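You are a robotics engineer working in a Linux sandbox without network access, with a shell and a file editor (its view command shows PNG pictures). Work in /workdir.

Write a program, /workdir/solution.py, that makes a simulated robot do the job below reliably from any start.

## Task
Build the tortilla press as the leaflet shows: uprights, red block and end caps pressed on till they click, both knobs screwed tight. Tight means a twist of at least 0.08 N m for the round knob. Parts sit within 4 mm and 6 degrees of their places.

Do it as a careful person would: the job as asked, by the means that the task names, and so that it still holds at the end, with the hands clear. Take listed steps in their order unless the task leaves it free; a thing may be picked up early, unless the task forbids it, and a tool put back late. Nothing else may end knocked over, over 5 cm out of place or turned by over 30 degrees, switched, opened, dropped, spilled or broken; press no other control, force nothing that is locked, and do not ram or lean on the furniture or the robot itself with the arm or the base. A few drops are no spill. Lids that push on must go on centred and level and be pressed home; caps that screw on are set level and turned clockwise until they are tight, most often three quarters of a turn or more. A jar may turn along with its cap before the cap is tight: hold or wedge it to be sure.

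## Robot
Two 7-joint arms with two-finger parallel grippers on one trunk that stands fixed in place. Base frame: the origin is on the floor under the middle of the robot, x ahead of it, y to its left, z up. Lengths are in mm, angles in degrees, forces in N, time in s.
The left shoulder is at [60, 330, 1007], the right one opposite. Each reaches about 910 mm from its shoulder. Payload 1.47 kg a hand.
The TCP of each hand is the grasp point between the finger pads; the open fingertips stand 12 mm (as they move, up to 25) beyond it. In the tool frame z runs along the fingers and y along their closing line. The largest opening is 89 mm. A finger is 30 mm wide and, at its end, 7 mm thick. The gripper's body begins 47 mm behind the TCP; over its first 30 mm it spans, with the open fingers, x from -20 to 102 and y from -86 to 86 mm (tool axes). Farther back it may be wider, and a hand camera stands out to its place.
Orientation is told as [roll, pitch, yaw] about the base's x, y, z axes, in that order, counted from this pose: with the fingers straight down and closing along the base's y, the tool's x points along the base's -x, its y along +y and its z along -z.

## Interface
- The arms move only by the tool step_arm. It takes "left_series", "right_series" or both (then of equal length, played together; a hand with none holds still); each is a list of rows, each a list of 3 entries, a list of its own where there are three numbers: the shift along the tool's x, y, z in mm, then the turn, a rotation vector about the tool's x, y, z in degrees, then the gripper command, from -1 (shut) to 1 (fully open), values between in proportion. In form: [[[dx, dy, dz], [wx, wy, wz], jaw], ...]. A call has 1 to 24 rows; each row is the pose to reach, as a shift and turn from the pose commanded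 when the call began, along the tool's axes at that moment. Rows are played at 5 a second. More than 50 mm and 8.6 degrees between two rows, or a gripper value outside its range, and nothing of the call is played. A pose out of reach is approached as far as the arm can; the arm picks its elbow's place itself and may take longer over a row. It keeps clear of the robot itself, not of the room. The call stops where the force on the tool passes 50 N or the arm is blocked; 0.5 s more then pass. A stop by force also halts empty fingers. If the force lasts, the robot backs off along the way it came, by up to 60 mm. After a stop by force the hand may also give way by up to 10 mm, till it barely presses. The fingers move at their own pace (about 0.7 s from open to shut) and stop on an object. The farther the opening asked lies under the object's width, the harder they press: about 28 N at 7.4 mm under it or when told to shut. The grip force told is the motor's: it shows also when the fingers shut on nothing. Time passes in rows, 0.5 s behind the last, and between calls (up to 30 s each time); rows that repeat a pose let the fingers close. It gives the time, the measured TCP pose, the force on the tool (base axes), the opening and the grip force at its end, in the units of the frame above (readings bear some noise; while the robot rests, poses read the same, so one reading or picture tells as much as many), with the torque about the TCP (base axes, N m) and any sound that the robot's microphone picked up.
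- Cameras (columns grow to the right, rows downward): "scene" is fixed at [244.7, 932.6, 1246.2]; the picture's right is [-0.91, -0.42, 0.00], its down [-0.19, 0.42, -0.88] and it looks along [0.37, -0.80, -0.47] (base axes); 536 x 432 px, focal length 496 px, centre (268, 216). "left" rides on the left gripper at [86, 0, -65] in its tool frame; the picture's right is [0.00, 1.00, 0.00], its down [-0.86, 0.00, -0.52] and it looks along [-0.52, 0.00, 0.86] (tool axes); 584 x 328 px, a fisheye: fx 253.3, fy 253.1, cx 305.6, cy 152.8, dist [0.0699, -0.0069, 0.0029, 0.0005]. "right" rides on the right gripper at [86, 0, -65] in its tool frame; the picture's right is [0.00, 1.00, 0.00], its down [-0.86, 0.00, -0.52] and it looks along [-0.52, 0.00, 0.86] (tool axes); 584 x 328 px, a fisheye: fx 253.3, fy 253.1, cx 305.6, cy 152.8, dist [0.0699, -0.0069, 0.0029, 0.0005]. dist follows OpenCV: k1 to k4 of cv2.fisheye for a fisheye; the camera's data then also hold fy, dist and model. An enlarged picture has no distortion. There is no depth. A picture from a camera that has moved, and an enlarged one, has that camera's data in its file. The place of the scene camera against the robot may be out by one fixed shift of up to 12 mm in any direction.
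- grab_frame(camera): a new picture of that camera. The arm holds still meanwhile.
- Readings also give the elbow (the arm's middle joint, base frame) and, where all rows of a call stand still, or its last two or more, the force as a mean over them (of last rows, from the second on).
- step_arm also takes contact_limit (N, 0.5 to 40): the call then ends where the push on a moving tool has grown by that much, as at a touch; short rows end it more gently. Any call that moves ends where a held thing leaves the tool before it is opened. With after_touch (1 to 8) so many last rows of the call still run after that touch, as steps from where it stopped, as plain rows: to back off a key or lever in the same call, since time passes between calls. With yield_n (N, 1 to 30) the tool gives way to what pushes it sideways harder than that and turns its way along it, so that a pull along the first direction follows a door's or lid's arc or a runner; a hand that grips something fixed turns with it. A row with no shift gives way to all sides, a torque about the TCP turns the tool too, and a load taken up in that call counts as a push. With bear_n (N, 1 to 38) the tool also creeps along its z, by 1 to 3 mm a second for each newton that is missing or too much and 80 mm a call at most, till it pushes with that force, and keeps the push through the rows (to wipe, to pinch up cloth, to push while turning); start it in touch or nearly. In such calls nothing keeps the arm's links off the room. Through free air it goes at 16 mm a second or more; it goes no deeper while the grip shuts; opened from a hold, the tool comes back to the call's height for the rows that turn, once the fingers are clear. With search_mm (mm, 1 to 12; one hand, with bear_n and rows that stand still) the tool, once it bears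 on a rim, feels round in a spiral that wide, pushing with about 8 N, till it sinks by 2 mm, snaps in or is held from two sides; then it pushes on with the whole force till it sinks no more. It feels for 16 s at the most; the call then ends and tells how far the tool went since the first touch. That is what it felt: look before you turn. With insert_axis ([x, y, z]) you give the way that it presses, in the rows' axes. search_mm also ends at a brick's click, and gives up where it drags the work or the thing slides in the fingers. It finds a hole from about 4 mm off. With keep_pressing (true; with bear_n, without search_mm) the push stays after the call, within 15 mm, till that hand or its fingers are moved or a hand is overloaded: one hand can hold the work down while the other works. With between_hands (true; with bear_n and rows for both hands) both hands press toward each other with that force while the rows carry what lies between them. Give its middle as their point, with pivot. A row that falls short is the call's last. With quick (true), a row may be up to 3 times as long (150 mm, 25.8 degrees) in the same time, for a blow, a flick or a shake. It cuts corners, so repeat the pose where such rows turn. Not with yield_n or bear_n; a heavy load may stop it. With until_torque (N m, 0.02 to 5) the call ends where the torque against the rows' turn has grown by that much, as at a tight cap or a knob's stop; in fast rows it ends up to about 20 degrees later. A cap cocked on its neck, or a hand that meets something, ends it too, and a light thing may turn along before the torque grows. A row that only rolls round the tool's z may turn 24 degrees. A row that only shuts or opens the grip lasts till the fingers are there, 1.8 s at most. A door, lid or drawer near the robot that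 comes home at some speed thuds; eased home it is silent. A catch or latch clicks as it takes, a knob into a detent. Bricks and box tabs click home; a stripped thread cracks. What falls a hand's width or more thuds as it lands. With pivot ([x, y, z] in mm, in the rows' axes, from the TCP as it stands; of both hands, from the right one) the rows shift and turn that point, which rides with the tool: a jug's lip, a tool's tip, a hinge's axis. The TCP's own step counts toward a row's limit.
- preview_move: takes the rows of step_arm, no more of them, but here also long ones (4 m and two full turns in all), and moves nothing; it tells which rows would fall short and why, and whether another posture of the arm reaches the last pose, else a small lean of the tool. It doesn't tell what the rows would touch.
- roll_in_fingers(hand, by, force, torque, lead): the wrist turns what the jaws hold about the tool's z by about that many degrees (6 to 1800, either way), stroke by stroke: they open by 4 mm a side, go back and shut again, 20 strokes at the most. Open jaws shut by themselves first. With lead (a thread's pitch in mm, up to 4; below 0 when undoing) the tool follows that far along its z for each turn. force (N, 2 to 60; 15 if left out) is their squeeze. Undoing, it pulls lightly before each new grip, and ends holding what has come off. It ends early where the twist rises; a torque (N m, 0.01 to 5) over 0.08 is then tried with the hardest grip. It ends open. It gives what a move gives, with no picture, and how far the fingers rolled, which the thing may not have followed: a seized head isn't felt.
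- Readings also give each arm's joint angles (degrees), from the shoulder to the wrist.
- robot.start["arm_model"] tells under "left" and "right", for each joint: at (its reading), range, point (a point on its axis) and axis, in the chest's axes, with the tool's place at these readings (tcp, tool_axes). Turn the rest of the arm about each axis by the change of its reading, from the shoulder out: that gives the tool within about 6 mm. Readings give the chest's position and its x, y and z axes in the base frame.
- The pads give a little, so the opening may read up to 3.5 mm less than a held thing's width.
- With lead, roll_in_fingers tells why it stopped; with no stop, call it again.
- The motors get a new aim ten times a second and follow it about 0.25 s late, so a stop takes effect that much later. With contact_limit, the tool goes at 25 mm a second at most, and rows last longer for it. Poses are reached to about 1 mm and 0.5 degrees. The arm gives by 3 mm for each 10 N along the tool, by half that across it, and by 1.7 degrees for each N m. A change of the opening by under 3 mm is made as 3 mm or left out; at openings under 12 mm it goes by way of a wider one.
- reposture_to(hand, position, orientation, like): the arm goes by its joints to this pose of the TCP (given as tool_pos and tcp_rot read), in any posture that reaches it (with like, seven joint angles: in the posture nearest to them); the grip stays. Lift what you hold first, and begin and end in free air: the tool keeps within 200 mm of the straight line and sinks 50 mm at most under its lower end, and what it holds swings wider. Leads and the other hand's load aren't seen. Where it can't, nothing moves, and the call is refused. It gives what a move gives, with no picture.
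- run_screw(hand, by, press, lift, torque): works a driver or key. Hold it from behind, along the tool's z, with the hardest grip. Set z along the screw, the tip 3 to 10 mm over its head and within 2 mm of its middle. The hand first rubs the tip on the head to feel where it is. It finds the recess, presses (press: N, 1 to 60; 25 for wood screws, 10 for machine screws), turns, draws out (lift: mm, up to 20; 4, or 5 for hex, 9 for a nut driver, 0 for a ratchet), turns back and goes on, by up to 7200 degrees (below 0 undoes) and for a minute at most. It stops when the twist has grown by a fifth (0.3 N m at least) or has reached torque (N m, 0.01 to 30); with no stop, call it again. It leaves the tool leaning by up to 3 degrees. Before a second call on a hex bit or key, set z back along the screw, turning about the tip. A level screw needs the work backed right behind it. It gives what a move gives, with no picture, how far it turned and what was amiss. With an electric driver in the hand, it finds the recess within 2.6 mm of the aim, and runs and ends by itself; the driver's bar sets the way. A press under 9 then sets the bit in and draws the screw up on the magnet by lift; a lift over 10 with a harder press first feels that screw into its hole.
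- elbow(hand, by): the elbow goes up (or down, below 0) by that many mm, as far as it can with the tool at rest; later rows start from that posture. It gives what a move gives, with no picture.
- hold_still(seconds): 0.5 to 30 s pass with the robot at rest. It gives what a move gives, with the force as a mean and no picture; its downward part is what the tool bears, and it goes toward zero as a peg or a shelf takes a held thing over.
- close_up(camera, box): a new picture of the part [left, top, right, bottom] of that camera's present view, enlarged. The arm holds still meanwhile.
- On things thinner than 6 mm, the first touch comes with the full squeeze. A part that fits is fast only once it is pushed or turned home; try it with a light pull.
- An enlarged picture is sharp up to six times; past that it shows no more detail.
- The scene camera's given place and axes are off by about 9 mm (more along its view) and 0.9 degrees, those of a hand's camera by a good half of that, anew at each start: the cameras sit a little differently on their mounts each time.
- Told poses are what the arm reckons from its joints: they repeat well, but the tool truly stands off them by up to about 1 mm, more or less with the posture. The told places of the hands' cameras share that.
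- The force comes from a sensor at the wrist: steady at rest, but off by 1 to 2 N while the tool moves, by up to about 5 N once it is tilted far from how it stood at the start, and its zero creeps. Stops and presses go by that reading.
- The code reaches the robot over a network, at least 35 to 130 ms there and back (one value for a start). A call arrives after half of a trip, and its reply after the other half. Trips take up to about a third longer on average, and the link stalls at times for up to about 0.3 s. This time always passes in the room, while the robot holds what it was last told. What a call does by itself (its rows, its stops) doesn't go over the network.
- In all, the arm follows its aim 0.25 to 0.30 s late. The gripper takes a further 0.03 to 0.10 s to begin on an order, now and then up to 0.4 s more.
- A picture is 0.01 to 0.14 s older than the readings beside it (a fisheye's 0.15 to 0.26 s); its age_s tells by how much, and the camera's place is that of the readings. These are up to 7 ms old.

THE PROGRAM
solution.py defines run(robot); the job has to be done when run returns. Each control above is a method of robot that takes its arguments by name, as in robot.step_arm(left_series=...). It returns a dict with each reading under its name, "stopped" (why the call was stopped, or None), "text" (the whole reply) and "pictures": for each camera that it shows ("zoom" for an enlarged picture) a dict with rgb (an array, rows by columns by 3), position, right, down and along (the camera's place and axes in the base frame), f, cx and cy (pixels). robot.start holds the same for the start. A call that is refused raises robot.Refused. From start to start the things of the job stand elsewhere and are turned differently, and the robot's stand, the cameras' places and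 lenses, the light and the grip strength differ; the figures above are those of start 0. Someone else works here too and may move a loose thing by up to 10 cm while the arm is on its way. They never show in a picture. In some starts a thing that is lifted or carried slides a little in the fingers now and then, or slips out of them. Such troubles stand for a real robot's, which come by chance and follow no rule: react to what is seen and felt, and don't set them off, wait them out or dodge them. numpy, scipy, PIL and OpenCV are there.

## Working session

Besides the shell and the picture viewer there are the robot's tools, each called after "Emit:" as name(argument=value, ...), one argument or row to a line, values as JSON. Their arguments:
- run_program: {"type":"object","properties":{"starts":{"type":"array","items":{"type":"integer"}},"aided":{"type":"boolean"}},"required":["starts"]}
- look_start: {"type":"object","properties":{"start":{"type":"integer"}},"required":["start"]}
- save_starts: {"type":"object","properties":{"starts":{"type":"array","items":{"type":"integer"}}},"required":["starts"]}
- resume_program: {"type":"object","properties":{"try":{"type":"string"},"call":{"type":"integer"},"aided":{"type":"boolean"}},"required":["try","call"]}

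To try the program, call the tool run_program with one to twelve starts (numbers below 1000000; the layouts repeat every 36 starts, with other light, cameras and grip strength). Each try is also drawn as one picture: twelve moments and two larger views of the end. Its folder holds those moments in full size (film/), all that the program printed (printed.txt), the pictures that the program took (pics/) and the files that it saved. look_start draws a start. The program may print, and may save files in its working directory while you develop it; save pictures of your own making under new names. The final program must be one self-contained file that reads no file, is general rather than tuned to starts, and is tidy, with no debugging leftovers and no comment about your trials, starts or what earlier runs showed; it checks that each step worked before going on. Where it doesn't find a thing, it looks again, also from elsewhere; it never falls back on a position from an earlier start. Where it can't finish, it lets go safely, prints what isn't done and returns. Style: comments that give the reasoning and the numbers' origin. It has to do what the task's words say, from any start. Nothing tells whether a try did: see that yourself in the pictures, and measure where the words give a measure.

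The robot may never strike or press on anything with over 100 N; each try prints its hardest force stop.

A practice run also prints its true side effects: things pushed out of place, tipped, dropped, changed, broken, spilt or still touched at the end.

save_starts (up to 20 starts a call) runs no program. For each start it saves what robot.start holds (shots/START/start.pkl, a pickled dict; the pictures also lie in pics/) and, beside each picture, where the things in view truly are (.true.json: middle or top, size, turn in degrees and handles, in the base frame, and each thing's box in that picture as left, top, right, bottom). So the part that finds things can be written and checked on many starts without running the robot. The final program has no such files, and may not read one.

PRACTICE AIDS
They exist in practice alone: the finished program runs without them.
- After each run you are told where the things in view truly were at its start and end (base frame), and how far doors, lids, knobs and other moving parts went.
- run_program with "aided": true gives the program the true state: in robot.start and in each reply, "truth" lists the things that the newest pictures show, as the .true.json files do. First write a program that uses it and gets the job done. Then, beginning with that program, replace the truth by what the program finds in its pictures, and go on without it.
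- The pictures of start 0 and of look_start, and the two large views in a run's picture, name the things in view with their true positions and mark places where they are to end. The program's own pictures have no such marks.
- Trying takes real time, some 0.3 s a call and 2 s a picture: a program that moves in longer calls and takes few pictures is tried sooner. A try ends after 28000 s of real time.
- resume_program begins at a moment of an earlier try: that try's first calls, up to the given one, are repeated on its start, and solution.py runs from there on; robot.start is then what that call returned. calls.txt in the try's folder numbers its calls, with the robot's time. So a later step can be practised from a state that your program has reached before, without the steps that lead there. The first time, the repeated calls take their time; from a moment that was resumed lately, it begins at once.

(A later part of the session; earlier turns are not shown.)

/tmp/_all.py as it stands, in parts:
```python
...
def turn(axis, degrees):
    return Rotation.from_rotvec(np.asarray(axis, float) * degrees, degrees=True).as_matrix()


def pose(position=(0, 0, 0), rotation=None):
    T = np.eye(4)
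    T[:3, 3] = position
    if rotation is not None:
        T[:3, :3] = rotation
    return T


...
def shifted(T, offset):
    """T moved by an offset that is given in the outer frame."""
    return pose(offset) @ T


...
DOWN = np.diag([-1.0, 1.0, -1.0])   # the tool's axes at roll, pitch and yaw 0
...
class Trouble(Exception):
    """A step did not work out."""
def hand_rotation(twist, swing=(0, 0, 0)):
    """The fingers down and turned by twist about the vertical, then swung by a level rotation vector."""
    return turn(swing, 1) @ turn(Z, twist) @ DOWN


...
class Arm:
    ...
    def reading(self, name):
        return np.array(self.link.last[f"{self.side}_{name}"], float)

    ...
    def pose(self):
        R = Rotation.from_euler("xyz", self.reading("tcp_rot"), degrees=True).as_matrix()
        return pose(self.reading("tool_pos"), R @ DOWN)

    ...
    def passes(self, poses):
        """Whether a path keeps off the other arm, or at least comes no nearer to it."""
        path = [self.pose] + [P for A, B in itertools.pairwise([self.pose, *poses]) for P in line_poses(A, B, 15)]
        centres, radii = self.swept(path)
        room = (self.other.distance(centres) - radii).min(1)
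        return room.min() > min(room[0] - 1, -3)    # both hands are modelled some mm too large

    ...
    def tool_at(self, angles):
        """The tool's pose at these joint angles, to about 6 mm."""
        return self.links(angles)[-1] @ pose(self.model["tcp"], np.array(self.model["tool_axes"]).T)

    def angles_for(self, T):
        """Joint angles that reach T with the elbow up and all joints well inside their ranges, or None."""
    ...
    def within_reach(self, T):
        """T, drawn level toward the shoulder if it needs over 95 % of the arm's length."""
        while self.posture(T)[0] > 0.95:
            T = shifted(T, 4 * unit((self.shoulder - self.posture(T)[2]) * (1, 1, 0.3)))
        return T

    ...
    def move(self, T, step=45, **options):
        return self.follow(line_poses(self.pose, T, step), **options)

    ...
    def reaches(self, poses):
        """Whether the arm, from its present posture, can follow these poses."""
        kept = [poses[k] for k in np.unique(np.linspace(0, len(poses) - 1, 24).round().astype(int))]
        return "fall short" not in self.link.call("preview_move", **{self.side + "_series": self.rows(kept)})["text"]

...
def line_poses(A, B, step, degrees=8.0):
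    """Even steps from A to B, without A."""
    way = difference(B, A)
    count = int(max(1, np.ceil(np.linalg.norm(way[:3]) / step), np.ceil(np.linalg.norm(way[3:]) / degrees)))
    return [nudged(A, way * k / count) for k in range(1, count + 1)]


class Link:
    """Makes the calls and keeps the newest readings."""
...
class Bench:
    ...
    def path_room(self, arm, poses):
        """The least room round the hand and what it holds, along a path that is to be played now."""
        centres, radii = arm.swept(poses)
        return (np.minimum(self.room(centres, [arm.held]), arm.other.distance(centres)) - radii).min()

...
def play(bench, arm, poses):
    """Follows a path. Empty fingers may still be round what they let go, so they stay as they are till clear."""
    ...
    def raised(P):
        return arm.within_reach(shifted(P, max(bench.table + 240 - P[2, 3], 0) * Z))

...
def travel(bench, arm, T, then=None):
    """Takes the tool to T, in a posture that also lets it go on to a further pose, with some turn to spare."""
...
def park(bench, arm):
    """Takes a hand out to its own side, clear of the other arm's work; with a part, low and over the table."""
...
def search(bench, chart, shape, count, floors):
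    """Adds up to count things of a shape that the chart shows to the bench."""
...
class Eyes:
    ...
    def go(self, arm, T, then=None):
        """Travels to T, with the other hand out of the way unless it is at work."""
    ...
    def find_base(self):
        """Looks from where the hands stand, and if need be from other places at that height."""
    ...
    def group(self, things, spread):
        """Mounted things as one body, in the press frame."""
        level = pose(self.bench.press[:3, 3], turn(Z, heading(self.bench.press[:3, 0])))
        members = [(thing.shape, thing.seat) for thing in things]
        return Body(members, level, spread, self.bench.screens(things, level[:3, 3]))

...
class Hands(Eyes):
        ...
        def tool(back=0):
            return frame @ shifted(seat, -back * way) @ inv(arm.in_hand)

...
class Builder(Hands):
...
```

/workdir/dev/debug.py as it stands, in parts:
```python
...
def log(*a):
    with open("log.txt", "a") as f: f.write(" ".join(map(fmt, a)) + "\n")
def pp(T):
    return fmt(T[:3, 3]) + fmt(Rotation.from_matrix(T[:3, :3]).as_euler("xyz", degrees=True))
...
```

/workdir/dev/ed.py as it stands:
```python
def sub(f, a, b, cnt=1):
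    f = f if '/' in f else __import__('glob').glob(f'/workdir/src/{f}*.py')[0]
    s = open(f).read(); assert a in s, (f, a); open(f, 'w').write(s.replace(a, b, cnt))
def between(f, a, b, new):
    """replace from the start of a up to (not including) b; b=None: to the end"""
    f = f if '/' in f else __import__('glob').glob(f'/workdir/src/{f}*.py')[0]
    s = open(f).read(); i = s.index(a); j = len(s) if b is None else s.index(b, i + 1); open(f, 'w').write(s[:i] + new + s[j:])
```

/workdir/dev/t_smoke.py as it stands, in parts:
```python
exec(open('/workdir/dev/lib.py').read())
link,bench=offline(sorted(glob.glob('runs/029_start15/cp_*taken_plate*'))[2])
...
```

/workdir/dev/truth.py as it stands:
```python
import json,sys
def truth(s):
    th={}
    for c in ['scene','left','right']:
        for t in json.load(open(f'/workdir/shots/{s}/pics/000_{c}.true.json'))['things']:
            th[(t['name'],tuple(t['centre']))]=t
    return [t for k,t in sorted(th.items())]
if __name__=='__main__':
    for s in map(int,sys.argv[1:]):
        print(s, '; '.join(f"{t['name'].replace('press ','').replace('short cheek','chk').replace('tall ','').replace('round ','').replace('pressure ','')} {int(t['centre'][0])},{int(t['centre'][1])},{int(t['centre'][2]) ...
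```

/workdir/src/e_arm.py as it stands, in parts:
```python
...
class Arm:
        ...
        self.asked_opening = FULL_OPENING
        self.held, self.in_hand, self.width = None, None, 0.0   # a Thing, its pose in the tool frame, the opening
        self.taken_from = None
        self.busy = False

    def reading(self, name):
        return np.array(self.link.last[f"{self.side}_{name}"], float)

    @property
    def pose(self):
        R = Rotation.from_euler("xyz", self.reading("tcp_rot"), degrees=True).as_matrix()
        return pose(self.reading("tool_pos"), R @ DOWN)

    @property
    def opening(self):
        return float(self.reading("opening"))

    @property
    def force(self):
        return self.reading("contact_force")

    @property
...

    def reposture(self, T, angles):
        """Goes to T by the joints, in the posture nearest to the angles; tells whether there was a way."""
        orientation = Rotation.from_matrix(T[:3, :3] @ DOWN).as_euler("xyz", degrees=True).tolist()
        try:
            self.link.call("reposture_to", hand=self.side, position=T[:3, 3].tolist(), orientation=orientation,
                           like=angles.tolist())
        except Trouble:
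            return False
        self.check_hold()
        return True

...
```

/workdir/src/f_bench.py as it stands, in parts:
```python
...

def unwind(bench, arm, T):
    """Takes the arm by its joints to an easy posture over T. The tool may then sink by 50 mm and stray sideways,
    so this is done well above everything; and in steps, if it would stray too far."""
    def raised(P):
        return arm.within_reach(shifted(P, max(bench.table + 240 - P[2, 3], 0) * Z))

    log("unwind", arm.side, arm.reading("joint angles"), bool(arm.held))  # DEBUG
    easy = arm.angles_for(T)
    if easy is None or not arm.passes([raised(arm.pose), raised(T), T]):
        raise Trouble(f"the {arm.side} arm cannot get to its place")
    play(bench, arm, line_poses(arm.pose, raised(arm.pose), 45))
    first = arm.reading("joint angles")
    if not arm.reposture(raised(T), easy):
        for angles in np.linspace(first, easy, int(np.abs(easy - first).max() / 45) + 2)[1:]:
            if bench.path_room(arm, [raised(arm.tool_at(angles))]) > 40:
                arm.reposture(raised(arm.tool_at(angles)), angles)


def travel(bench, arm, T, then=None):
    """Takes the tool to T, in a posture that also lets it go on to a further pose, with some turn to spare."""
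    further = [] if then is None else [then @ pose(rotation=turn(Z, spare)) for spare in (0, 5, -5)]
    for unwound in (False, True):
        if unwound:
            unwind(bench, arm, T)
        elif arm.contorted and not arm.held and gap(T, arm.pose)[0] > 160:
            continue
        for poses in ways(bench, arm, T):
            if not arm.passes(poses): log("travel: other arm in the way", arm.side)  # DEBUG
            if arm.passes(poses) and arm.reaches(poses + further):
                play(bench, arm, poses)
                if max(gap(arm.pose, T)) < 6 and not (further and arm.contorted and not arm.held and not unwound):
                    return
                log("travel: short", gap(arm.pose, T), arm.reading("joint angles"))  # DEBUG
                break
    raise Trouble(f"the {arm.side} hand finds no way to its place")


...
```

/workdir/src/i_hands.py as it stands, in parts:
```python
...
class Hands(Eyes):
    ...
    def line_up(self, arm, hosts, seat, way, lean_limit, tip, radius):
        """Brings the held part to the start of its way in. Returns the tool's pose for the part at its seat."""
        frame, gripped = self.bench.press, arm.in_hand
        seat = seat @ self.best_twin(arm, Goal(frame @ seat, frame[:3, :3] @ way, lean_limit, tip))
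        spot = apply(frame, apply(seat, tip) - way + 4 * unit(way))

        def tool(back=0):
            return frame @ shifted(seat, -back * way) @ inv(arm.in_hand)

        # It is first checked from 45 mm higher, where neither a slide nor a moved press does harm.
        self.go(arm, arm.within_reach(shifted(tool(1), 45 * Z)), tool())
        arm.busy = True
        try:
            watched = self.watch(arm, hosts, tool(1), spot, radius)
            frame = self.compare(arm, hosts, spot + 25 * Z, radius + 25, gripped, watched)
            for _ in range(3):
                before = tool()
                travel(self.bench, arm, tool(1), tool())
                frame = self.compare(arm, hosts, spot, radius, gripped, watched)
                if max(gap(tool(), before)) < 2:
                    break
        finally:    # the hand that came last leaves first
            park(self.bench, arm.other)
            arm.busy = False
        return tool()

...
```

```bash
cd /workdir && cat src/k_job.py src/j_base.py
```

```text
# ----------------------------------------------------------------------------
# The steps of the leaflet
# ----------------------------------------------------------------------------
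class Builder(Hands):
    def started(self, shape, seat):
        """A loose part of this shape that an earlier attempt has left on its way into the seat, or None."""
        if len(self.free) == 2:
            self.make_sure(shape)
            for thing in self.bench.loose(shape):
                if engaged(shape, inv(self.bench.press) @ thing.T, [seat]):
                    return thing
        return None

    def fetch(self, shape, hosts, seat, way, lean_limit, tip, radius):
        """Takes a part and lines it up before its seat on the hosts. way: how it goes in, in the press frame;
        tip: its point that leads. Returns the arm, the tool's pose at the seat, and the way's direction."""
        press = self.bench.press
        holding = [arm for arm in self.arms if arm.held]
        arm = holding[0] if holding else self.take(shape, Goal(press @ seat, press[:3, :3] @ way, lean_limit, tip))
        checkpoint(self.link, self.bench, "taken " + shape.name)  # DEBUG
        tool = self.line_up(arm, hosts, seat, way, lean_limit, tip, radius)
        return arm, tool, self.bench.press[:3, :3] @ unit(way)

    def mount(self, thing, seat):
        thing.seat, thing.T = seat, self.bench.press @ seat

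    def push_on(self, shape, seat):
        """Sets an upright or the block 11 mm into its hole, lets it drop the rest of the way, and presses it home."""
        hosts = self.bench.every(PLATE) if shape is BLOCK else self.bench.frame
        seat, (foot, top) = hosts[0].seat @ seat, np.sort(shape.corners[:, 2])[[0, -1]]
        thing = self.started(shape, seat)
        if not thing:
            arm, tool, way = self.fetch(shape, hosts, shifted(seat, (ENTRY[shape] - 11) * Z), -18 * Z, 55, foot * Z, 60)
            with self.way_out(arm):
                left = self.advance(arm, tool, way, (14.5, 12.5, 8, 0), 8)
                if left > 8:
                    left = self.feel_in(arm, tool, way)
                if left > 8:
                    raise Trouble(f"the {shape.name} does not go into its hole")
            thing = self.let_go(arm)
        thing.T = self.bench.press @ seat
        self.recheck()
        self.press_down(apply(seat, top * Z))
        if self.link.clicks == self.clicks:
            raise Trouble(f"the {shape.name} did not click")
        self.mount(thing, seat)

    def lay(self, shape, seat):
        """Lays the plate or the lever between its uprights. Caught on one, it turns in the fingers at 3 N."""
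        thing = self.started(shape, seat)
        if not thing:
            arm, tool, way = self.fetch(shape, self.bench.frame, seat, -39 * Z, 16, HINGES[shape], 100)
            with self.way_out(arm):
                for aside in (0, 1.3, -1.3, 2.6, -2.6):     # the uprights leave it 1 mm to either side
                    beside = shifted(tool, aside * self.bench.press[:3, 1])
                    arm.move(shifted(beside, -37 * way), 2)
                    left = self.advance(arm, beside, way, (34, 31, 28, 16, 6, 2.5, -3), 2)
                    if left < 24:
                        break
                if left > 6:
                    raise Trouble(f"the {shape.name} does not go between the uprights")
            thing = self.let_go(arm)
        self.mount(thing, seat)
        try:
            self.straighten(thing, 0.9)
        except Trouble:
            thing.seat = None
            raise

    def straighten(self, thing, play):
        """Sees to it that the plate or the lever lies within play mm of its hinge line and 1.5 mm of the middle line.
        Between their uprights both can swing by 3 degrees."""
        bench, shape = self.bench, thing.shape
        seat, hinge = SEATS[shape][0], HINGES[shape]
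        points = np.array([hinge, hinge * (-0.6, 0, 1)])
        for tries in range(4):
            self.measure([thing], apply(seat, hinge * (0.3, 0, 1)), 135, (-90, 90))
            errors = apply(thing.seat, points) - apply(seat, points)
            log("  errors", errors)  # DEBUG
            if abs(errors[0, 0]) < play + 0.2 * tries and abs(errors[1, 1]) < 1.5 + 0.3 * tries:
                return
            plan = plan_move(bench, self.free, [thing], Goal(bench.press @ seat, 0 * Z, 31), stops=False)
            if plan is None or tries == 3:
                break
            self.grasp(plan)
            shift = apply(bench.press, apply(seat, points)) - apply(bench.press, apply(thing.seat, points))
            swing = np.degrees((errors[1, 1] - errors[0, 1]) / (points[0, 0] - points[1, 0]))
            pivot = apply(thing.T, hinge)
            tool = pose(pivot + shift[0] * (1, 1, 0), turn(Z, swing)) @ pose(-pivot) @ plan.arm.pose
            self.nudge(plan.arm, tool)
            self.let_go(plan.arm)
            self.mount(thing, seat)
        raise Trouble(f"the {shape.name} does not lie straight")

    def pin(self, shape, seat):
        """Slides a pin through two uprights and what lies between them, halfway between their holes."""
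        bench, length = self.bench, shape.corners[:, 2].max()
        host, = bench.every(PLATE if shape is LONG_PIN else LEVER)
        thing, way = self.started(shape, seat), bench.press[:3, 1]
        if self.failures and not thing:
            self.straighten(host, 0.6)
        if thing:   # it is in the first hole already, so fingertips will do
            arm = self.free[int(thing.middle[1] < 0)]
            left = (apply(bench.press @ seat, 0 * Z) - thing.T[:3, 3]) @ way
            tool = shifted(self.pusher(arm, apply(thing.T, -16 * Z), way), left * way)
        else:
            aim = shifted(seat, 0.5 * (apply(host.seat, HINGES[host.shape]) - seat[:3, 3]) * X)
            arm, tool, way = self.fetch(shape, bench.frame, aim, (length + 7) * Y, 20, length * Z, 80)
            left = length
        stops = np.r_[left + 4, left + 1.5, np.arange(left - 4, 3, -9.5), -1]
        with self.way_out(arm):
            # Pushed at one end, the whole press slides at about 4 N. More takes the other hand behind it.
            left = self.advance(arm, tool, way, stops, 3, 3)
            if left > 3:
                arm.shift(-1.5 * way, 2)
                with self.backing(arm, apply(bench.press, (seat[0, 3], 85, -9)), way) as idle:
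                    for _ in range(3):
                        if left > 3 and not thing:
                            left = self.feel_in(arm, tool, way)
                            self.ease(idle)
                        if left > 3:
                            left = self.advance(arm, tool, way, stops[stops < left - 1], 9)
            if left > 3:
                raise Trouble(f"the {shape.name} does not go through")
        if thing:
            arm.move(shifted(arm.pose, -12 * way) @ pose((0, 0, -30)))
        self.mount(thing or self.let_go(arm), seat)

    def cap(self, shape, seat):
        """Presses a cap onto the end of its pin, while the other hand backs the pin's head."""
        bench = self.bench
        pin = min(bench.every(LONG_PIN, SHORT_PIN), key=lambda pin: gap(pin.seat, seat)[0])
        thing, way = self.started(shape, seat), -bench.press[:3, 1]
        if thing:   # it hangs on the pin already, so fingertips will do
            arm = self.arms[int(thing.middle[1] < 0)]
            tool = self.pusher(arm, apply(thing.T, 18 * Z), way)
            stops = (8, -3)
        else:
            arm, tool, way = self.fetch(shape, bench.frame, seat, -19 * Y, 20, 0 * Z, 45)
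            stops = (16, 13.5, 9, 4, -2)
        with self.way_out(arm), self.backing(arm, apply(pin.T, -16 * Z), way) as idle:
            checkpoint(self.link, self.bench, "backed")  # DEBUG
            left = self.advance(arm, tool, way, stops, 4)
            if left > 10 and not thing:
                left = self.feel_in(arm, tool, way)
            if left > 10:
                raise Trouble("the cap does not go onto its pin")
            self.squeeze(way, idle)
        if thing:
            arm.move(shifted(arm.pose, -12 * way) @ pose((0, 0, -30)))
        thing = thing or self.let_go(arm)
        if self.link.clicks == self.clicks:
            raise Trouble("the cap did not click")
        self.mount(thing, seat)

    def find_studs(self):
        """Measures the plate and the lever. Returns the knobs' seats on them, in the press frame."""
        hosts = self.bench.every(PLATE) + self.bench.every(LEVER)
        self.measure(hosts, vec(-10, 0, 45), 150, (-90, 90))
        return [host.seat @ inv(SEATS[host.shape][0]) @ seat for host, seat in zip(hosts, SEATS[KNOB])]

    def tighten(self, knob, stud, seat):
        """Screws a knob tight, and by it draws its stud sideways to the seat."""
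        aside = (seat - stud)[1, 3]
        self.screw(knob, (self.bench.press @ stud)[2, 3], aside * self.bench.press[:3, 1])
        self.mount(knob, shifted(stud, aside * Y))

    def knob(self, shape, seat):
        """Sets a knob on its stud and screws it tight."""
        upper = int(seat[2, 3] > 50)
        host, = self.bench.every(LEVER if upper else PLATE)
        stud = self.find_studs()[upper]
        thing = self.started(shape, stud)
        if not thing:
            arm, tool, way = self.fetch(shape, [host], shifted(stud, 6 * Z), -12 * Z, 32, 0 * Z, 45)
            with self.way_out(arm):     # the stud's first 4 to 5 mm go in freely
                left = self.advance(arm, tool, way, (9, 6.5, 3, -3), 3)
                if left > 3:
                    left = self.feel_in(arm, tool, way)
                if left > 3:
                    raise Trouble("the knob does not go onto its stud")
            thing = self.let_go(arm)
            checkpoint(self.link, self.bench, "knob set")  # DEBUG
        self.tighten(thing, stud, seat)

    def square(self):
        """The plate and the lever can swing by some mm on their pins, and each may take the other along.
        So both are measured again, and drawn straight by their knobs."""
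        knobs = sorted(self.bench.every(KNOB), key=lambda knob: knob.seat[2, 3])
        for tries in range(6):
            crooked = []
            for knob, stud, seat in zip(knobs, self.find_studs(), SEATS[KNOB]):
                self.mount(knob, stud)
                log("  stud off", (stud - seat)[:3, 3])  # DEBUG
                if abs((stud - seat)[1, 3]) > 1.6 + 0.25 * tries:   # the task allows 4 mm
                    crooked.append((knob, stud, seat))
            if not crooked:
                return
            self.tighten(*crooked[0])
        raise Trouble("they keep swinging aside")

    def look_round(self):
        self.bench.things.clear()
        self.find_base()
        left, right = (self.calibrate(arm) for arm in self.arms)
        if max(gap(left, right)) > 5:
            for arm in self.arms:
                arm.mount_error = np.eye(4)
            raise Trouble("the two cameras do not agree on the base")
        self.bench.press = nudged(left, difference(right, left) / 2)
        self.bench.table = self.bench.press[2, 3] - BASE_HEIGHT
        self.survey()
        for shape in KIT:   # a part that is taken to lie elsewhere might be run into, or have another laid on it
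            with contextlib.suppress(Trouble):
                self.make_sure(shape)

    def steps(self):
        """What is to be done, in the leaflet's order: a name and a function for each step."""
        yield "finding the kit", self.look_round
        yield "setting the base straight", functools.partial(slide_base, self)
        names = {CAP: ("the short pin's cap", "the long pin's cap"), KNOB: ("the plate's knob", "the lever's knob")}
        order = ((CHEEK, self.push_on), (POST, self.push_on), (PLATE, self.lay), (LONG_PIN, self.pin),
                 (BLOCK, self.push_on), (LEVER, self.lay), (SHORT_PIN, self.pin), (CAP, self.cap), (KNOB, self.knob))
        for shape, step in order:
            usual = [f"the {which}{shape.name}" for which in (("first ", "second ") if KIT[shape] > 1 else ("",))]
            for name, seat in zip(names.get(shape, usual), SEATS[shape]):
                yield name, functools.partial(step, shape, seat)
        yield "setting plate and lever straight", self.square

    def attempt(self, name, step):
        """Does a step, and tells whether it worked. After a failure it looks at the press anew;
        after each three, a held part is laid down and taken again."""
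        self.watched, self.clicks = [], self.link.clicks
        for self.failures in range(9):
            try:
                self.recheck()
                for arm in self.arms:
                    if arm.held and self.failures and self.failures % 3 == 0:
                        self.lay_aside(arm)
                step()
                return True
            except Exception as trouble:    # whatever went wrong, the hands have to be looked after
                print(f"{name}: {trouble}")
                log("TROUBLE", name, trouble if isinstance(trouble, Trouble) else traceback.format_exc(limit=-3))  # DEBUG
                stop_on_trouble()  # DEBUG
                self.shoved = bool(self.bench.every(*KIT))
                for arm in self.arms:
                    arm.busy = False
        return False

    def leave(self):
        """Puts down what is still held, and takes both hands clear."""
        for arm in self.arms:
            with contextlib.suppress(Trouble):
                if arm.held:
                    self.lay_aside(arm)
            with contextlib.suppress(Trouble):
                if arm.held:    # then on whatever is under it
                    arm.shift((self.bench.table - arm.pose[2, 3]) * Z, 3, contact_limit=3)
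                    self.let_go(arm)
            with contextlib.suppress(Trouble):
                if self.bench.things:
                    park(self.bench, arm)


def run(robot):
    builder = Builder(Link(robot), Bench())
    steps = list(builder.steps())
    builder, steps = resumed(builder, steps)  # DEBUG
    while steps and builder.attempt(*steps[0]):
        checkpoint(builder.link, builder.bench, steps[0][0].replace("'", ""))  # DEBUG
        steps.pop(0)
    builder.leave()
    print("Not done: " + ", ".join(name for name, _ in steps) if steps else "The press is built.")


# ----------------------------------------------------------------------------
# Setting the base straight
# ----------------------------------------------------------------------------
# Turned so, the cheeks are on the side of the left board and the posts on that of the right one,
# where they lie, and pins and caps go in just as they lie on their board, along the robot's x.
WORK_HEADING = -90
BASE_RIM = np.array([(x, y, -BASE_HEIGHT + 6) for x in np.linspace(-140, 140, 15) for y in np.linspace(-85, 85, 9)
                     if abs(x) == 140 or abs(y) == 85])


def base_room(bench, poses):
    points = apply_each(np.array(poses), BASE_RIM)
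    return bench.room(points, bench.every(BASE), table=False).min(1)


def work_place(bench):
    """Where the base is best built on: as near as the boards show the table to reach, but no nearer than
    560 mm, where a leaning hand would crowd the trunk; between the shoulders; and clear of everything."""
    nearest = min(board.T[0, 3] for board in bench.every(PLATE_BOARD, LEVER_BOARD)) - 80
    spots = np.array([(nearest + x, y, bench.press[2, 3]) for x in range(0, 130, 10) for y in range(-160, 161, 10)])
    poses = [pose(spot, turn(Z, WORK_HEADING)) for spot in spots]
    leaflets = [np.maximum(leaflet.T[0, 3] - spots[:, 0], 0) for leaflet in bench.every(LEAFLET)]
    cost = np.abs(spots[:, 0] - 560) / 40 + np.abs(spots[:, 1] + 20) / 60
    cost += np.maximum(45 - base_room(bench, poses), 0) / 6
    cost += sum(np.maximum(190 - distance, 0) / 20 for distance in leaflets)
    return poses[np.argmin(cost)]


def base_path(bench, goal):
    """Poses that slide the base to the goal. It turns where it has most room: here, there, or on a spot between."""
    start = bench.press
    yaw, by = heading(start[:3, 0]), wrap(heading(goal[:3, 0]) - heading(start[:3, 0]))
    middle, options = (start[:3, 3] + goal[:3, 3]) / 2, []
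    vias = [middle + (x, y, 0) for x in range(-30, 61, 30) for y in range(-90, 91, 30)]
    vias += [middle, start[:3, 3], goal[:3, 3]]
    for via, turning, (first, second) in itertools.product(vias, (by, by - 360 * np.sign(by)), ((0, 1), (0.5, 0.5))):
        stops = [(start[:3, 3], 0), (via, first), (via, second), (goal[:3, 3], 1)]
        poses = []
        for (a, s), (b, t) in itertools.pairwise(stops):
            count = int(np.ceil(max(np.linalg.norm(b - a) / 10, abs(turning) * (t - s) / 4)))
            shares = np.arange(1, count + 1) / max(count, 1)
            poses += [pose(a + k * (b - a), turn(Z, yaw + turning * (s + k * (t - s)))) for k in shares]
        # Dragged by one end it strays by up to 15 mm.
        options.append((len(poses) + 0.3 * np.maximum(25 - base_room(bench, poses), 0).sum(), poses))
    return min(options, key=lambda option: option[0])[1]


def slide_base(hands):
    """Drags the base by the web between two mortises, stroke by stroke, looking after each."""
    bench = hands.bench
    goal = work_place(bench)
    log("work place", pp(goal))  # DEBUG
    for _ in range(9):
        distance, turning = gap(bench.press, goal)
        if distance < 20 and turning < 7:
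            return
        path = np.array([bench.press] + base_path(bench, goal))
        options = []
        for arm, (x, y), twist in itertools.product(hands.arms, ((-HINGE_X, CHEEK_Y), (HINGE_X, POST_Y)), (0, 180)):
            grip = pose((x, 0, 7), hand_rotation(twist))
            costs = arm_cost(arm, path @ grip)
            costs[1:][np.abs(np.diff(arm.posture(path @ grip)[1])) > 90] = np.inf
            costs[bench.hand_room(arm, path @ grip, 2 * y - 14, bench.every(BASE)) < 5] = np.inf
            count = min(np.isfinite(np.cumsum(costs)).sum(), 32)
            if count > 1:
                options.append((costs[:count].mean() - count, arm, grip, 2 * y - 18.8, count))
        if not options:
            raise Trouble("no hand can take hold of the base")
        _, arm, grip, web, count = min(options, key=lambda option: option[0])
        # The fingers are 13 mm thick in an 18.8 mm mortise: 2.5 mm off the web they have play both ways.
        arm.asked_opening = web + 5
        hands.go(arm, shifted(bench.press @ grip, 45 * Z))
        if not hands.fit_press([arm.look(apply(bench.press, grip[:3, 3] * (1, 0, 0)), 80)]):
            hands.find_press()
            continue
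        arm.move(shifted(bench.press @ grip, 24 * Z), 12)
        if arm.move(bench.press @ grip, 3, contact_limit=8):
            arm.shift(45 * Z)
            continue
        arm.grip(0)
        arm.follow(list(path[1:count] @ grip))     # if it is stopped short, the next look tells where
        log("drag", arm.side, count, len(path), hands.link.last["stopped"], arm.opening, arm.force)  # DEBUG
        arm.grip(web + 5)
        # The gripped end went with the hand, but the base lags by some degrees about it.
        end = pose(np.r_[arm.pose[:2, 3], bench.press[2, 3]], turn(Z, heading((arm.pose @ inv(grip))[:3, 0])))
        guesses = [end @ pose(rotation=turn(Z, lag)) @ pose(grip[:3, 3] * (-1, 0, 0)) for lag in range(-15, 16, 3)]
        bench.press = guesses[5]
        arm.shift(45 * Z, 8)
        view = hands.look_from(arm, bench.press[:3, 3], 190, 330)
        screens = bench.screens(bench.every(BASE), end[:3, 3])
        score, bench.press = best_of(fit(alone(BASE), T, [view], (8, 8, 1, 0.2, 0.2, 4), (10, 5, 2), screens)
                                     for T in guesses)
        log("base at", pp(bench.press), score)  # DEBUG
        if score < 0.5:
            hands.find_press()
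        overlay("base", [view], [(BASE, bench.press)])  # DEBUG
    raise Trouble("the base could not be set straight")
```

```bash
cd /workdir && cat dev/debug.py | head -80; ls runs/036_start20 | head -30; for d in runs/035_start* runs/036_start*; do grep -h "reposture_to" $d/trace.txt 2>/dev/null | head -0; done; cat dev/lg
```

```text
# ---- development aids (not part of the final program) ----
import pickle, time, traceback, os
CALLS = [0]
def fmt(x):
    if isinstance(x, np.ndarray): return "[" + " ".join(f"{v:.1f}".replace("-0.0", "0").replace(".0", "") for v in x.ravel()) + "]"
    if isinstance(x, (tuple, list)): return "(" + " ".join(map(fmt, x)) + ")"
    return f"{x:.2f}" if isinstance(x, (float, np.floating)) else str(x)
def log(*a):
    with open("log.txt", "a") as f: f.write(" ".join(map(fmt, a)) + "\n")
def pp(T):
    return fmt(T[:3, 3]) + fmt(Rotation.from_matrix(T[:3, :3]).as_euler("xyz", degrees=True))
def trace_call(link, name, args, reply):
    CALLS[0] += 1
    extra = [l for l in reply["text"].split("\n") if not l.startswith(("left_", "right_", "chest", "t:", "left joints", "right joints"))]
    s = f"#{CALLS[0]} t={link.last['t']} {name} " + str({k: (len(v) if k.endswith('series') else np.round(v, 2).tolist() if isinstance(v, (list, float)) else v) for k, v in args.items()})
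    if name not in ("close_up", "hold_still", "preview_move"):
        for h in ("left", "right"):
            if h + "_series" in args or args.get("hand") == h:
                s += f" {h[0]} p={reply[h+'_tool_pos']} r={reply[h+'_tcp_rot']} F={reply[h+'_contact_force']} M={reply[h+'_torque']} o={reply[h+'_opening']} g={reply[h+'_finger_force']} q={np.round(reply[h+'_joint angles']).astype(int).tolist()}"
    if name == "close_up":
        side = args["camera"]
        with open("views.txt", "a") as f: f.write(f"{CALLS[0]} {side} {link.last[side + '_opening']}\n")
        extra = []
    with open("calls_log.txt", "a") as f: f.write(s + (" || " + " | ".join(extra) if extra else "") + "\n")
    if reply.get("truth"): link.truth = reply["truth"]
def overlay(name, views, items, scale=0.75):
    from PIL import Image
    ims = []
    for v in views:
        im = np.ascontiguousarray(v.rgb.copy())
        for shape, T in items:
            P = apply(T, shape.edges(apply(inv(T), v.camera[:3, 3]))[0])
            P = P[v.shows(P, 0, [(s, t) for s, t in items if t is not T])]
            for u in v.project(P): cv2.circle(im, (int(u[0] * 16), int(u[1] * 16)), 14, (0, 255, 255), -1, cv2.LINE_AA, 4)
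        ims.append(cv2.resize(im, None, fx=scale, fy=scale, interpolation=cv2.INTER_AREA))
    Image.fromarray(np.hstack(ims)).save(name if "/" in name else f"ov_{CALLS[0]:03d}_{name.replace(' ', '_')}.jpg", quality=88)
NAMES = {"press base": "BASE", "press plate": "PLATE", "press lever": "LEVER", "long pin": "LONG_PIN", "short pin": "SHORT_PIN", "short cheek": "CHEEK", "tall post": "POST",
         "pressure block": "BLOCK", "red end cap": "CAP", "round knob": "KNOB", "press plate board": "PLATE_BOARD", "press lever board": "LEVER_BOARD"}
def truth_pose(t):
    """rough pose from a truth entry (direction of any tilt is unknown)"""
    if t["name"] not in NAMES: return None
    shape = globals()[NAMES[t["name"]]]; c = vec(*t["centre"]); R = turn(Z, t["yaw"])
    if shape in (PLATE_BOARD, LEVER_BOARD): return shape, pose(c, turn(Z, t["yaw"] + 90))
    if shape in (CHEEK, POST, KNOB, LONG_PIN, SHORT_PIN, CAP): R = R @ turn(X, t["tilt"])
    if shape in (LONG_PIN, SHORT_PIN, CAP): R = turn(Z, t["yaw"] + 90) @ turn(Y, 90)
    return shape, pose(c - R @ shape.middle, R)
def bench_from_truth(things):
    bench = Bench(); bench.table = 740.0
    for t in things:
        r = truth_pose(t)
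        if r: bench.things.append(Thing(*r))
    base = bench.every(BASE)[0]; base.seat = np.eye(4)
    left = bench.every(PLATE_BOARD)[0]
    if not bench.every(LEVER_BOARD):
        pin = bench.every(LONG_PIN)[0]; R = turn(Z, heading(pin.T[:3, 2]))
        bench.things.append(Thing(LEVER_BOARD, pose(np.r_[(pin.middle - R @ vec(9, 88, 0))[:2], 750], R)))
    lane = np.mean([b.T[1, 3] for b in bench.every(PLATE_BOARD, LEVER_BOARD)])
    bench.things.append(Thing(LEAFLET, pose((base.T[0, 3] + 237, lane, 740), turn(Y, 27))))
    return bench
def checkpoint(link, bench, name):
    ids = {id(v): k for k, v in globals().items() if isinstance(v, Shape)}
    state = dict(table=bench.table, things=[(ids[id(t.shape)], t.T.tolist(), None if t.seat is None else t.seat.tolist()) for t in bench.things],
                 arms=[(a.mount_error.tolist(), a.asked_opening, bench.things.index(a.held) if a.held else None, None if a.in_hand is None else a.in_hand.tolist(), a.width, a.white.tolist()) for a in link.arms], sure=[t.sure for t in bench.things], calls=CALLS[0])
    import json
    json.dump(state, open(f"cp_{CALLS[0]:04d}_{name.replace(' ', '_')}.json", "w"))
    import resource
    log("== checkpoint", CALLS[0], name, "t =", link.last["t"], "MB", resource.getrusage(0).ru_maxrss // 1024, "cpu", int(time.process_time()), time.strftime("%H:%M"))
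RESUME = None
class Enough(BaseException): pass
TROUBLES = [0, 7]
def stop_on_trouble():
    TROUBLES[0] += 1
    if TROUBLES[0] >= TROUBLES[1]: raise Enough()
def start_up(robot):
    """link and bench, from the truth or from an embedded checkpoint"""
    if RESUME is None:
        link = Link(robot); return link, None
    state, extra = RESUME
calls.txt
calls_log.txt
cp_0279_finding_the_kit.json
cp_0315_setting_the_base_straight.json
cp_0363_taken_cheek.json
cp_0402_the_first_cheek.json
cp_0456_taken_cheek.json
cp_0534_the_second_cheek.json
cp_0549_taken_post.json
cp_0594_the_first_post.json
cp_0638_taken_post.json
cp_0679_the_second_post.json
cp_0692_taken_plate.json
cp_0729_the_plate.json
cp_0743_taken_long_pin.json
cp_0776_the_long_pin.json
cp_0790_taken_block.json
cp_0834_the_block.json
cp_0850_taken_lever.json
cp_0925_the_lever.json
cp_0937_taken_short_pin.json
cp_0965_the_short_pin.json
cp_0977_taken_cap.json
cp_1002_backed.json
cp_1029_the_short_pins_cap.json
cp_1050_taken_cap.json
cp_1082_backed.json
cp_1107_the_long_pins_cap.json
cp_1135_taken_knob.json
cp_1155_knob_set.json
#!/bin/bash
# lg RUN START [N]: tail of the log
grep -v "^search [a-z ]* *[[(]\|^ *[~^]*$" /workdir/runs/$1_start$2/log.txt | sed 's/np.float64//g; s/\([0-9]\.[0-9][0-9]\)[0-9]*/\1/g; s/  */ /g' | tail -${3:-20} | cut -c1-${4:-190}
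```

```bash
cd /workdir && cat > dev/low_rep.py <<'EOF'
import sys, re, glob
# for each reposture_to: where the hand was just before
for d in sorted(sum((glob.glob(f'/workdir/runs/{r}_start*') for r in sys.argv[1:]), [])):
    last = {}; hist = {'l': [], 'r': []}
    n = 0
    for line in open(d + '/calls_log.txt'):
        if ' reposture_to ' in line:
            h = re.search(r"'hand': '(.)", line).group(1); n += 1
            p = hist[h][-1][1] if hist[h] else None
            if p and p[2] < 940:
                print(d.split('/')[-1], line.split()[0], h)
                for x in hist[h][-2:]: print('     ', x)
        for m in re.finditer(r" ([lr]) p=(\[.*?\]) r=(\[.*?\]).*? o=(\S+) .*?q=(\[.*?\])", line):
            hist[m.group(1)].append((line.split()[0], eval(m.group(2)), eval(m.group(3)), m.group(4), eval(m.group(5))))
    print(d.split('/')[-1], 'repostures', n)
EOF
python3 dev/low_rep.py 035 036
```

```text
035_start1 repostures 37
035_start18 #237 l
      ('#214', [642.2, 239.4, 844.0], [0.1, -15.0, -44.6], '88.8', [-56, 89, 97, 105, -88, 82, -176])
      ('#236', [642.1, 238.9, 843.9], [0.0, -15.0, -44.3], '49.9', [-56, 88, 97, 105, -88, 81, -175])
035_start18 #379 l
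      ('#373', [578.3, 288.1, 851.0], [0.4, -14.9, -44.2], '88.3', [-70, 98, 104, 120, -92, 91, -175])
      ('#378', [577.7, 286.9, 863.8], [0.3, -14.6, -44.6], '88.3', [-70, 92, 102, 119, -87, 87, -175])
035_start18 #446 l
      ('#442', [482.9, 82.3, 852.5], [0.2, -44.5, 6.3], '46.1', [-53, -68, 102, 139, 87, 22, 175])
      ('#445', [482.2, 82.0, 854.7], [0.3, -44.5, 6.3], '88.3', [-52, -71, 100, 140, 88, 24, 175])
035_start18 #490 r
      ('#482', [839.0, -238.2, 881.3], [-0.3, -29.4, -12.5], '88.8', [43, 85, -91, 60, 88, 64, 176])
      ('#489', [834.5, -238.7, 930.0], [-0.2, -29.7, -12.1], '0.0', [43, 84, -99, 60, 92, 71, 175])
035_start18 repostures 48
035_start2 #500 r
      ('#498', [548.2, -127.0, 917.8], [-8.6, -2.9, 65.8], '0.0', [140, -86, -70, 110, -88, 105, -176])
      ('#499', [547.4, -128.1, 937.7], [-8.7, -2.8, 65.2], '0.0', [141, -86, -68, 109, -88, 108, -175])
035_start2 repostures 27
035_start23 repostures 43
035_start3 repostures 34
035_start5 repostures 29
035_start6 #341 l
      ('#331', [486.0, -13.7, 878.0], [2.6, -44.7, -6.3], '36.0', [-53, -69, 99, 129, 81, 25, 175])
      ('#340', [486.7, -13.6, 886.1], [2.7, -44.7, -6.3], '36.0', [-52, -71, 97, 129, 81, 28, 175])
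035_start6 repostures 30
035_start7 #447 l
      ('#443', [477.5, 76.7, 847.1], [-0.3, -44.8, 6.3], '46.0', [128, 66, -76, 140, 88, 19, 176])
      ('#446', [477.9, 74.4, 854.4], [-0.2, -44.8, 6.0], '0.0', [129, 70, -79, 140, 88, 23, 176])
035_start7 repostures 30
036_start12 repostures 29
036_start16 #635 r
      ('#633', [557.4, -86.6, 918.1], [-0.1, 0.0, 96.3], '0.0', [20, 65, 34, 29, 150, -91, -61])
      ('#634', [556.0, -86.8, 928.8], [-0.3, -0.1, 96.3], '0.0', [20, 66, 36, 25, 148, -93, -62])
036_start16 repostures 30
036_start17 repostures 35
036_start19 #342 l
      ('#340', [561.5, 86.4, 873.9], [-0.1, -0.2, -86.7], '0.0', [18, 63, 29, 39, 154, -82, -51])
      ('#341', [560.3, 87.5, 915.4], [0.3, -0.3, -86.8], '0.0', [21, 67, 31, 24, 152, -92, -54])
036_start19 repostures 37
036_start20 #481 l
      ('#477', [471.6, 78.5, 843.6], [-0.6, -44.5, 6.5], '46.0', [128, 65, -76, 140, 88, 17, 176])
      ('#480', [471.7, 78.6, 857.2], [-0.5, -44.6, 6.2], '0.0', [131, 71, -80, 141, 89, 25, 176])
036_start20 repostures 42
036_start22 repostures 26
036_start45 repostures 45
036_start51 repostures 41
```

```bash
cd /workdir && cp -r src dev/src_036 && cat > /tmp/p.py <<'EOF'
import sys; sys.path.insert(0, '/workdir/dev')
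from ed import *
between('f', 'def unwind(bench, arm, T):', 'def travel(', '''def raised(bench, arm, T):
    """T, well above everything."""
    return arm.within_reach(shifted(T, max(bench.table + 240 - T[2, 3], 0) * Z))


def rise(bench, arm):
    """Lifts the tool well above everything. With a joint at the end of its range the arm cannot go straight up;
    then the hand turns or leans on the first 20 mm, whichever way frees that joint."""
    turns = [np.eye(3)] + [turn(axis, sign * by) for by in (20, 45) for axis in (Z, Y, X) for sign in (1, -1)]
    for _ in range(4):
        start = arm.pose
        if raised(bench, arm, start)[2, 3] < start[2, 3] + 25:
            return
        room = min(bench.path_room(arm, [start]) - 1, 10)
        firsts = [shifted(start, 20 * Z) @ pose(rotation=R) for R in turns]
        paths = [line_poses(start, P, 45) + line_poses(P, raised(bench, arm, P), 45) for P in firsts]
        good = (k for k, path in enumerate(paths)
                if (k == 0 or bench.path_room(arm, path) > room and arm.passes(path)) and arm.reaches(path))
        k = next(good, None)
        if k != 0: log("  rise", arm.side, k, pp(start), arm.reading("joint angles"), room)  # DEBUG
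        play(bench, arm, paths[k or 0])


def unwind(bench, arm, T):
    """Takes the arm by its joints to an easy posture over T. The tool may then sink by 50 mm and stray sideways,
    so this is done well above everything; and in steps, if it would stray too far."""
    log("unwind", arm.side, arm.reading("joint angles"), bool(arm.held))  # DEBUG
    easy = arm.angles_for(T)
    if easy is None or not arm.passes([raised(bench, arm, arm.pose), raised(bench, arm, T), T]):
        raise Trouble(f"the {arm.side} arm cannot get to its place")
    rise(bench, arm)
    first = arm.reading("joint angles")
    if not arm.reposture(raised(bench, arm, T), easy):
        for angles in np.linspace(first, easy, int(np.abs(easy - first).max() / 45) + 2)[1:]:
            step = raised(bench, arm, arm.tool_at(angles))
            if bench.path_room(arm, [step]) > 40:
                arm.reposture(step, angles)


''')
sub('e', '''    def reposture(self, T, angles):''', '''    @property
    def pinned(self):
        """Whether the last joint is at an end of its range, which are at 175 degrees."""
        return abs(self.roll) > 170

    def reposture(self, T, angles):''')
sub('i', '''        self.go(arm, arm.within_reach(shifted(tool(1), 45 * Z)), tool())
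        arm.busy = True
''', '''        above = arm.within_reach(shifted(tool(1), 45 * Z))
        self.go(arm, above, tool())
        if arm.pinned and not self.failures:    # it could hardly make up for what the cameras will find
            unwind(self.bench, arm, above)
            travel(self.bench, arm, above, tool())
        arm.busy = True
''')
EOF
python3 /tmp/p.py && python3 dev/lint.py; python3 - <<'EOF'
import pickle
s=pickle.load(open('/workdir/shots/0/start.pkl','rb'))
print(s['arm_model']['left']['range'], s['arm_model']['right']['range'])
EOF
cat dev/build.py; sed -n 80,120p dev/debug.py; python3 dev/truth.py 7 | cut -c1-150; python3 dev/t_smoke.py | tail -12 | cut -c1-160
```

```text
undefined []
unused defs []
unused globals []
unused attrs set()
2745 lines; lengths over 120/130/140: [0, 0, 0]
['for shape in KIT:   # a part that is taken to lie elsewhere might be run into, o']
[[-175.0, 175.0], [-116.0, 118.0], [-175.0, 175.0], [-3.0, 181.0], [-175.0, 175.0], [-95.0, 178.0], [-175.0, 175.0]] [[-175.0, 175.0], [-116.0, 118.0], [-175.0, 175.0], [-3.0, 181.0], [-175.0, 175.0], [-95.0, 178.0], [-175.0, 175.0]]
"""build.py [final | extra files... [checkpoint.json]]: concatenates src/*.py into solution.py"""
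import sys, glob, json
args = sys.argv[1:]
text = "".join(open(f).read() for f in sorted(glob.glob('/workdir/src/*.py')))
if args[:1] == ['final']:
    text = "".join(l for l in text.splitlines(True) if not l.rstrip().endswith('# DEBUG'))
else:
    text += open('/workdir/dev/debug.py').read() + "".join("\n\n" + open(f).read() for f in args if f.endswith('.py'))
    for f in args:
        if f.endswith('.json'):
            extra = dict(lens=dict(f=253.3, fy=253.1, cx=305.6, cy=152.8, dist=[0.0699, -0.0069, 0.0029, 0.0005]),
                         arm_model=__import__('pickle').load(open('/workdir/shots/0/start.pkl', 'rb'))['arm_model'])
            text += f"\nRESUME = ({json.load(open(f))!r}, {extra!r})\n"
open('/workdir/solution.py', 'w').write(text)
compile(text, 'solution.py', 'exec')
print(len(text.splitlines()), 'lines')
    state, extra = RESUME
    robot.start.setdefault("pictures", {})
    for side in ("left", "right"): robot.start["pictures"][side] = dict(extra["lens"], rgb=np.zeros((328, 584, 3)))
    robot.start["arm_model"] = extra["arm_model"]
    link = Link(robot); bench = Bench(); bench.table = state["table"]; CALLS[0] = state["calls"]
    for name, T, seat in state["things"]:
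        t = Thing(globals()[name], np.array(T)); t.seat = None if seat is None else np.array(seat); bench.things.append(t)
    for t, s in zip(bench.things, state["sure"]): t.sure = s
    for a, (m, o, h, ih, w, white) in zip(link.arms, state["arms"]):
        a.white = np.float32(white)
        a.mount_error, a.asked_opening, a.width = np.array(m), o, w
        a.held, a.in_hand = (None if h is None else bench.things[h]), (None if ih is None else np.array(ih))
        if a.held: a.taken_from = a.held.T; a.held.T = a.pose @ a.in_hand
    return link, bench
def all_truth(robot, link):
    """truth of everything, after moving both hands to see the whole table"""
    seen = {}
    def add(ts):
        for t in ts or []: seen[(t["name"], tuple(t["centre"]))] = t
    add(robot.start.get("truth"))
    return list(seen.values())
def save_views(name, views, **more):
    rows = [dict(side=v.arm.side, told=v.told, tool=v.tool, focal=v.focal, centre=v.centre, opening=v.opening, png=cv2.imencode(".png", v.rgb)[1].tobytes(),
                 mount=v.arm.mount_error, white=v.arm.white) for v in views]
    pickle.dump(dict(views=rows, **more), open(name, "wb"))
def load_views(name):
    d = pickle.load(open(name, "rb")); views = []
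    class A: pass
    for r in d["views"]:
        a = A(); a.side, a.mount_error, a.pose, a.opening, a.held = r["side"], r["mount"], r["tool"], r["opening"], None
        a.other = A(); a.other.opening, a.other.pose = 88, pose((0, 0, 3000))
        R = r["told"][:3, :3]
        views.append(View(dict(right=R[:, 0], down=R[:, 1], along=R[:, 2], position=r["told"][:3, 3], f=r["focal"], cx=r["centre"][0] + .5, cy=r["centre"][1] + .5,
                               rgb=cv2.imdecode(np.frombuffer(r["png"], np.uint8), 1)), a))
        a.white = r.get("white", np.float32([1.07, 1.02, 0.91]))
    if "white" not in d["views"][0] and len(views) == 17:
        for k in (1, 9):
            w = np.median([sample(v.blurred(3), v.project(d['press'][None, :3, 3])[None])[0, 0] for v in views[k:k + 4]], 0)
            for v in views[k:k + 8]: v.arm.white = w / w.mean()
    return views, d
def resumed(builder, steps):
7 long pin 643,-267,760 y-90 t90 top770; base 640,4,757 y75 t0 top774; lever 599,-425,768 y166 t0 top787; plate 707,443,769 y-179 t0 top788; block 730
   right step_arm [0, 37, 37, 37, 37, 37, 37, 37, 37, 37, 37, 37, 37, 37, 37, 37, 36, 36] jaw 1.0 [500 70 960][180 0 180]
1.1358578205108643
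room -0.00027953573117045494 up False down True
travel: other arm in the way left
travel: other arm in the way left
unwind left [26 20 1 102 0 59 -58] True
   right step_arm [39, 39, 39, 39, 39, 39, 39, 39, 39, 39, 39, 39, 39, 39, 39, 39, 39, 30, 30] jaw 1.0 [360 -470 1031.1][180 0 -140]
   left step_arm [36, 39, 39, 39, 39, 39, 39, 39, 39, 39, 39, 0] jaw -1.0 [556.9 470 941.1][180 0 -40]
   right step_arm [0, 37, 37, 37, 37, 37, 37, 37, 37, 37, 37, 37, 37, 37, 37, 37, 36, 36] jaw 1.0 [500 70 960][180 0 180]
1.164273738861084
   right step_arm [27, 27] jaw 0.05 [566.1 -32.8 918.3][-180 45 -174.7]
   right step_arm [0, 4, 4, 4, 4, 4, 4, 4, 0] jaw -1.0 [591.5 -30.4 918.3][-180 0 -180]
```

```bash
cd /workdir && python3 dev/truth.py 7 | tr ';' '\n' | cut -c1-80; sed -n 120,150p dev/debug.py
```

```text
7 long pin 643,-267,760 y-90 t90 top770
 base 640,4,757 y75 t0 top774
 lever 599,-425,768 y166 t0 top787
 plate 707,443,769 y-179 t0 top788
 block 730,248,769 y0 t0 top786
 knob 480,317,766 y-150 t0 top782
 knob 560,474,756 y-70 t0 top772
 chk 487,255,759 y-108 t90 top768
 chk 725,322,759 y148 t90 top768
 post 772,-201,749 y-105 t90 top758
 post 833,-278,755 y132 t95 top771
def resumed(builder, steps):
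    if RESUME is None: return builder, steps
    link, bench = start_up(builder.link.robot)
    builder = Builder(link, bench); builder.centre = bench.press[:3, 3]
    steps = list(builder.steps())
    return builder, steps[len(bench.mounted) + (len(bench.mounted) > 1 or abs(wrap(heading(bench.press[:3, 0]) + 90)) < 9):]
def prepare_start(robot):
    if RESUME is not None:
        extra = RESUME[1]
        robot.start.setdefault("pictures", {})
        for side in ("left", "right"): robot.start["pictures"][side] = dict(extra["lens"], rgb=np.zeros((328, 584, 3)))
        robot.start["arm_model"] = extra["arm_model"]
_run = run
def run(robot):
    prepare_start(robot)
    try: _run(robot)
    except Enough: log("enough troubles")
```

```bash
cd /workdir && cat > dev/x9.py <<'EOF'
def run(robot):
    b = Builder(Link(robot), Bench()); bench = b.bench
    b.find_base()
    L, R = b.arms
    park(bench, L); park(bench, R)
    cases = [(L, [471.6, 78.5, 843.6], [-0.6, -44.5, 6.5], [128, 65, -76, 140, 88, 17, 176]),
             (L, [482.9, 82.3, 852.5], [0.2, -44.5, 6.3], [-53, -68, 102, 139, 87, 22, 175]),
             (L, [642.2, 239.4, 844.0], [0.1, -15.0, -44.6], [-56, 89, 97, 105, -88, 82, -176]),
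             (L, [578.3, 288.1, 851.0], [0.4, -14.9, -44.2], [-70, 98, 104, 120, -92, 91, -175]),
             (L, [561.5, 86.4, 873.9], [-0.1, -0.2, -86.7], [18, 63, 29, 39, 154, -82, -51]),
             (R, [839.0, -238.2, 881.3], [-0.3, -29.4, -12.5], [43, 85, -91, 60, 88, 64, 176]),
             (R, [548.2, -127.0, 917.8], [-8.6, -2.9, 65.8], [140, -86, -70, 110, -88, 105, -176]),
             (R, [557.4, -86.6, 918.1], [-0.1, 0.0, 96.3], [20, 65, 34, 29, 150, -91, -61])]
    for arm, p, r, q in cases:
        T = pose(p, Rotation.from_euler("xyz", r, degrees=True).as_matrix() @ DOWN)
        q = np.clip(np.array(q, float), -174, 174)
        try:
            park(bench, arm.other)
            first = arm.reading("joint angles")
            ok = arm.reposture(shifted(T, 20 * Z), q)
            if not ok:
                for angles in np.linspace(first, q, 8)[1:-1]:
                    arm.reposture(raised(bench, arm, arm.tool_at(angles)), angles)
                ok = arm.reposture(shifted(T, 20 * Z), q)
            if ok: arm.move(T, 10)
            log("case", arm.side, ok, pp(arm.pose), arm.reading("joint angles"), q)
            rise(bench, arm)
            log("   risen", pp(arm.pose), arm.reading("joint angles"))
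            unwind(bench, arm, pose((400, arm.sign * 400, 1030), hand_rotation(arm.sign * 120)))
            log("   unwound", pp(arm.pose), arm.reading("joint angles"))
        except Trouble as t:
            log("TROUBLE", t)
    park(bench, L); park(bench, R)
EOF
python3 dev/build.py dev/x9.py
```

```text
2974 lines
```

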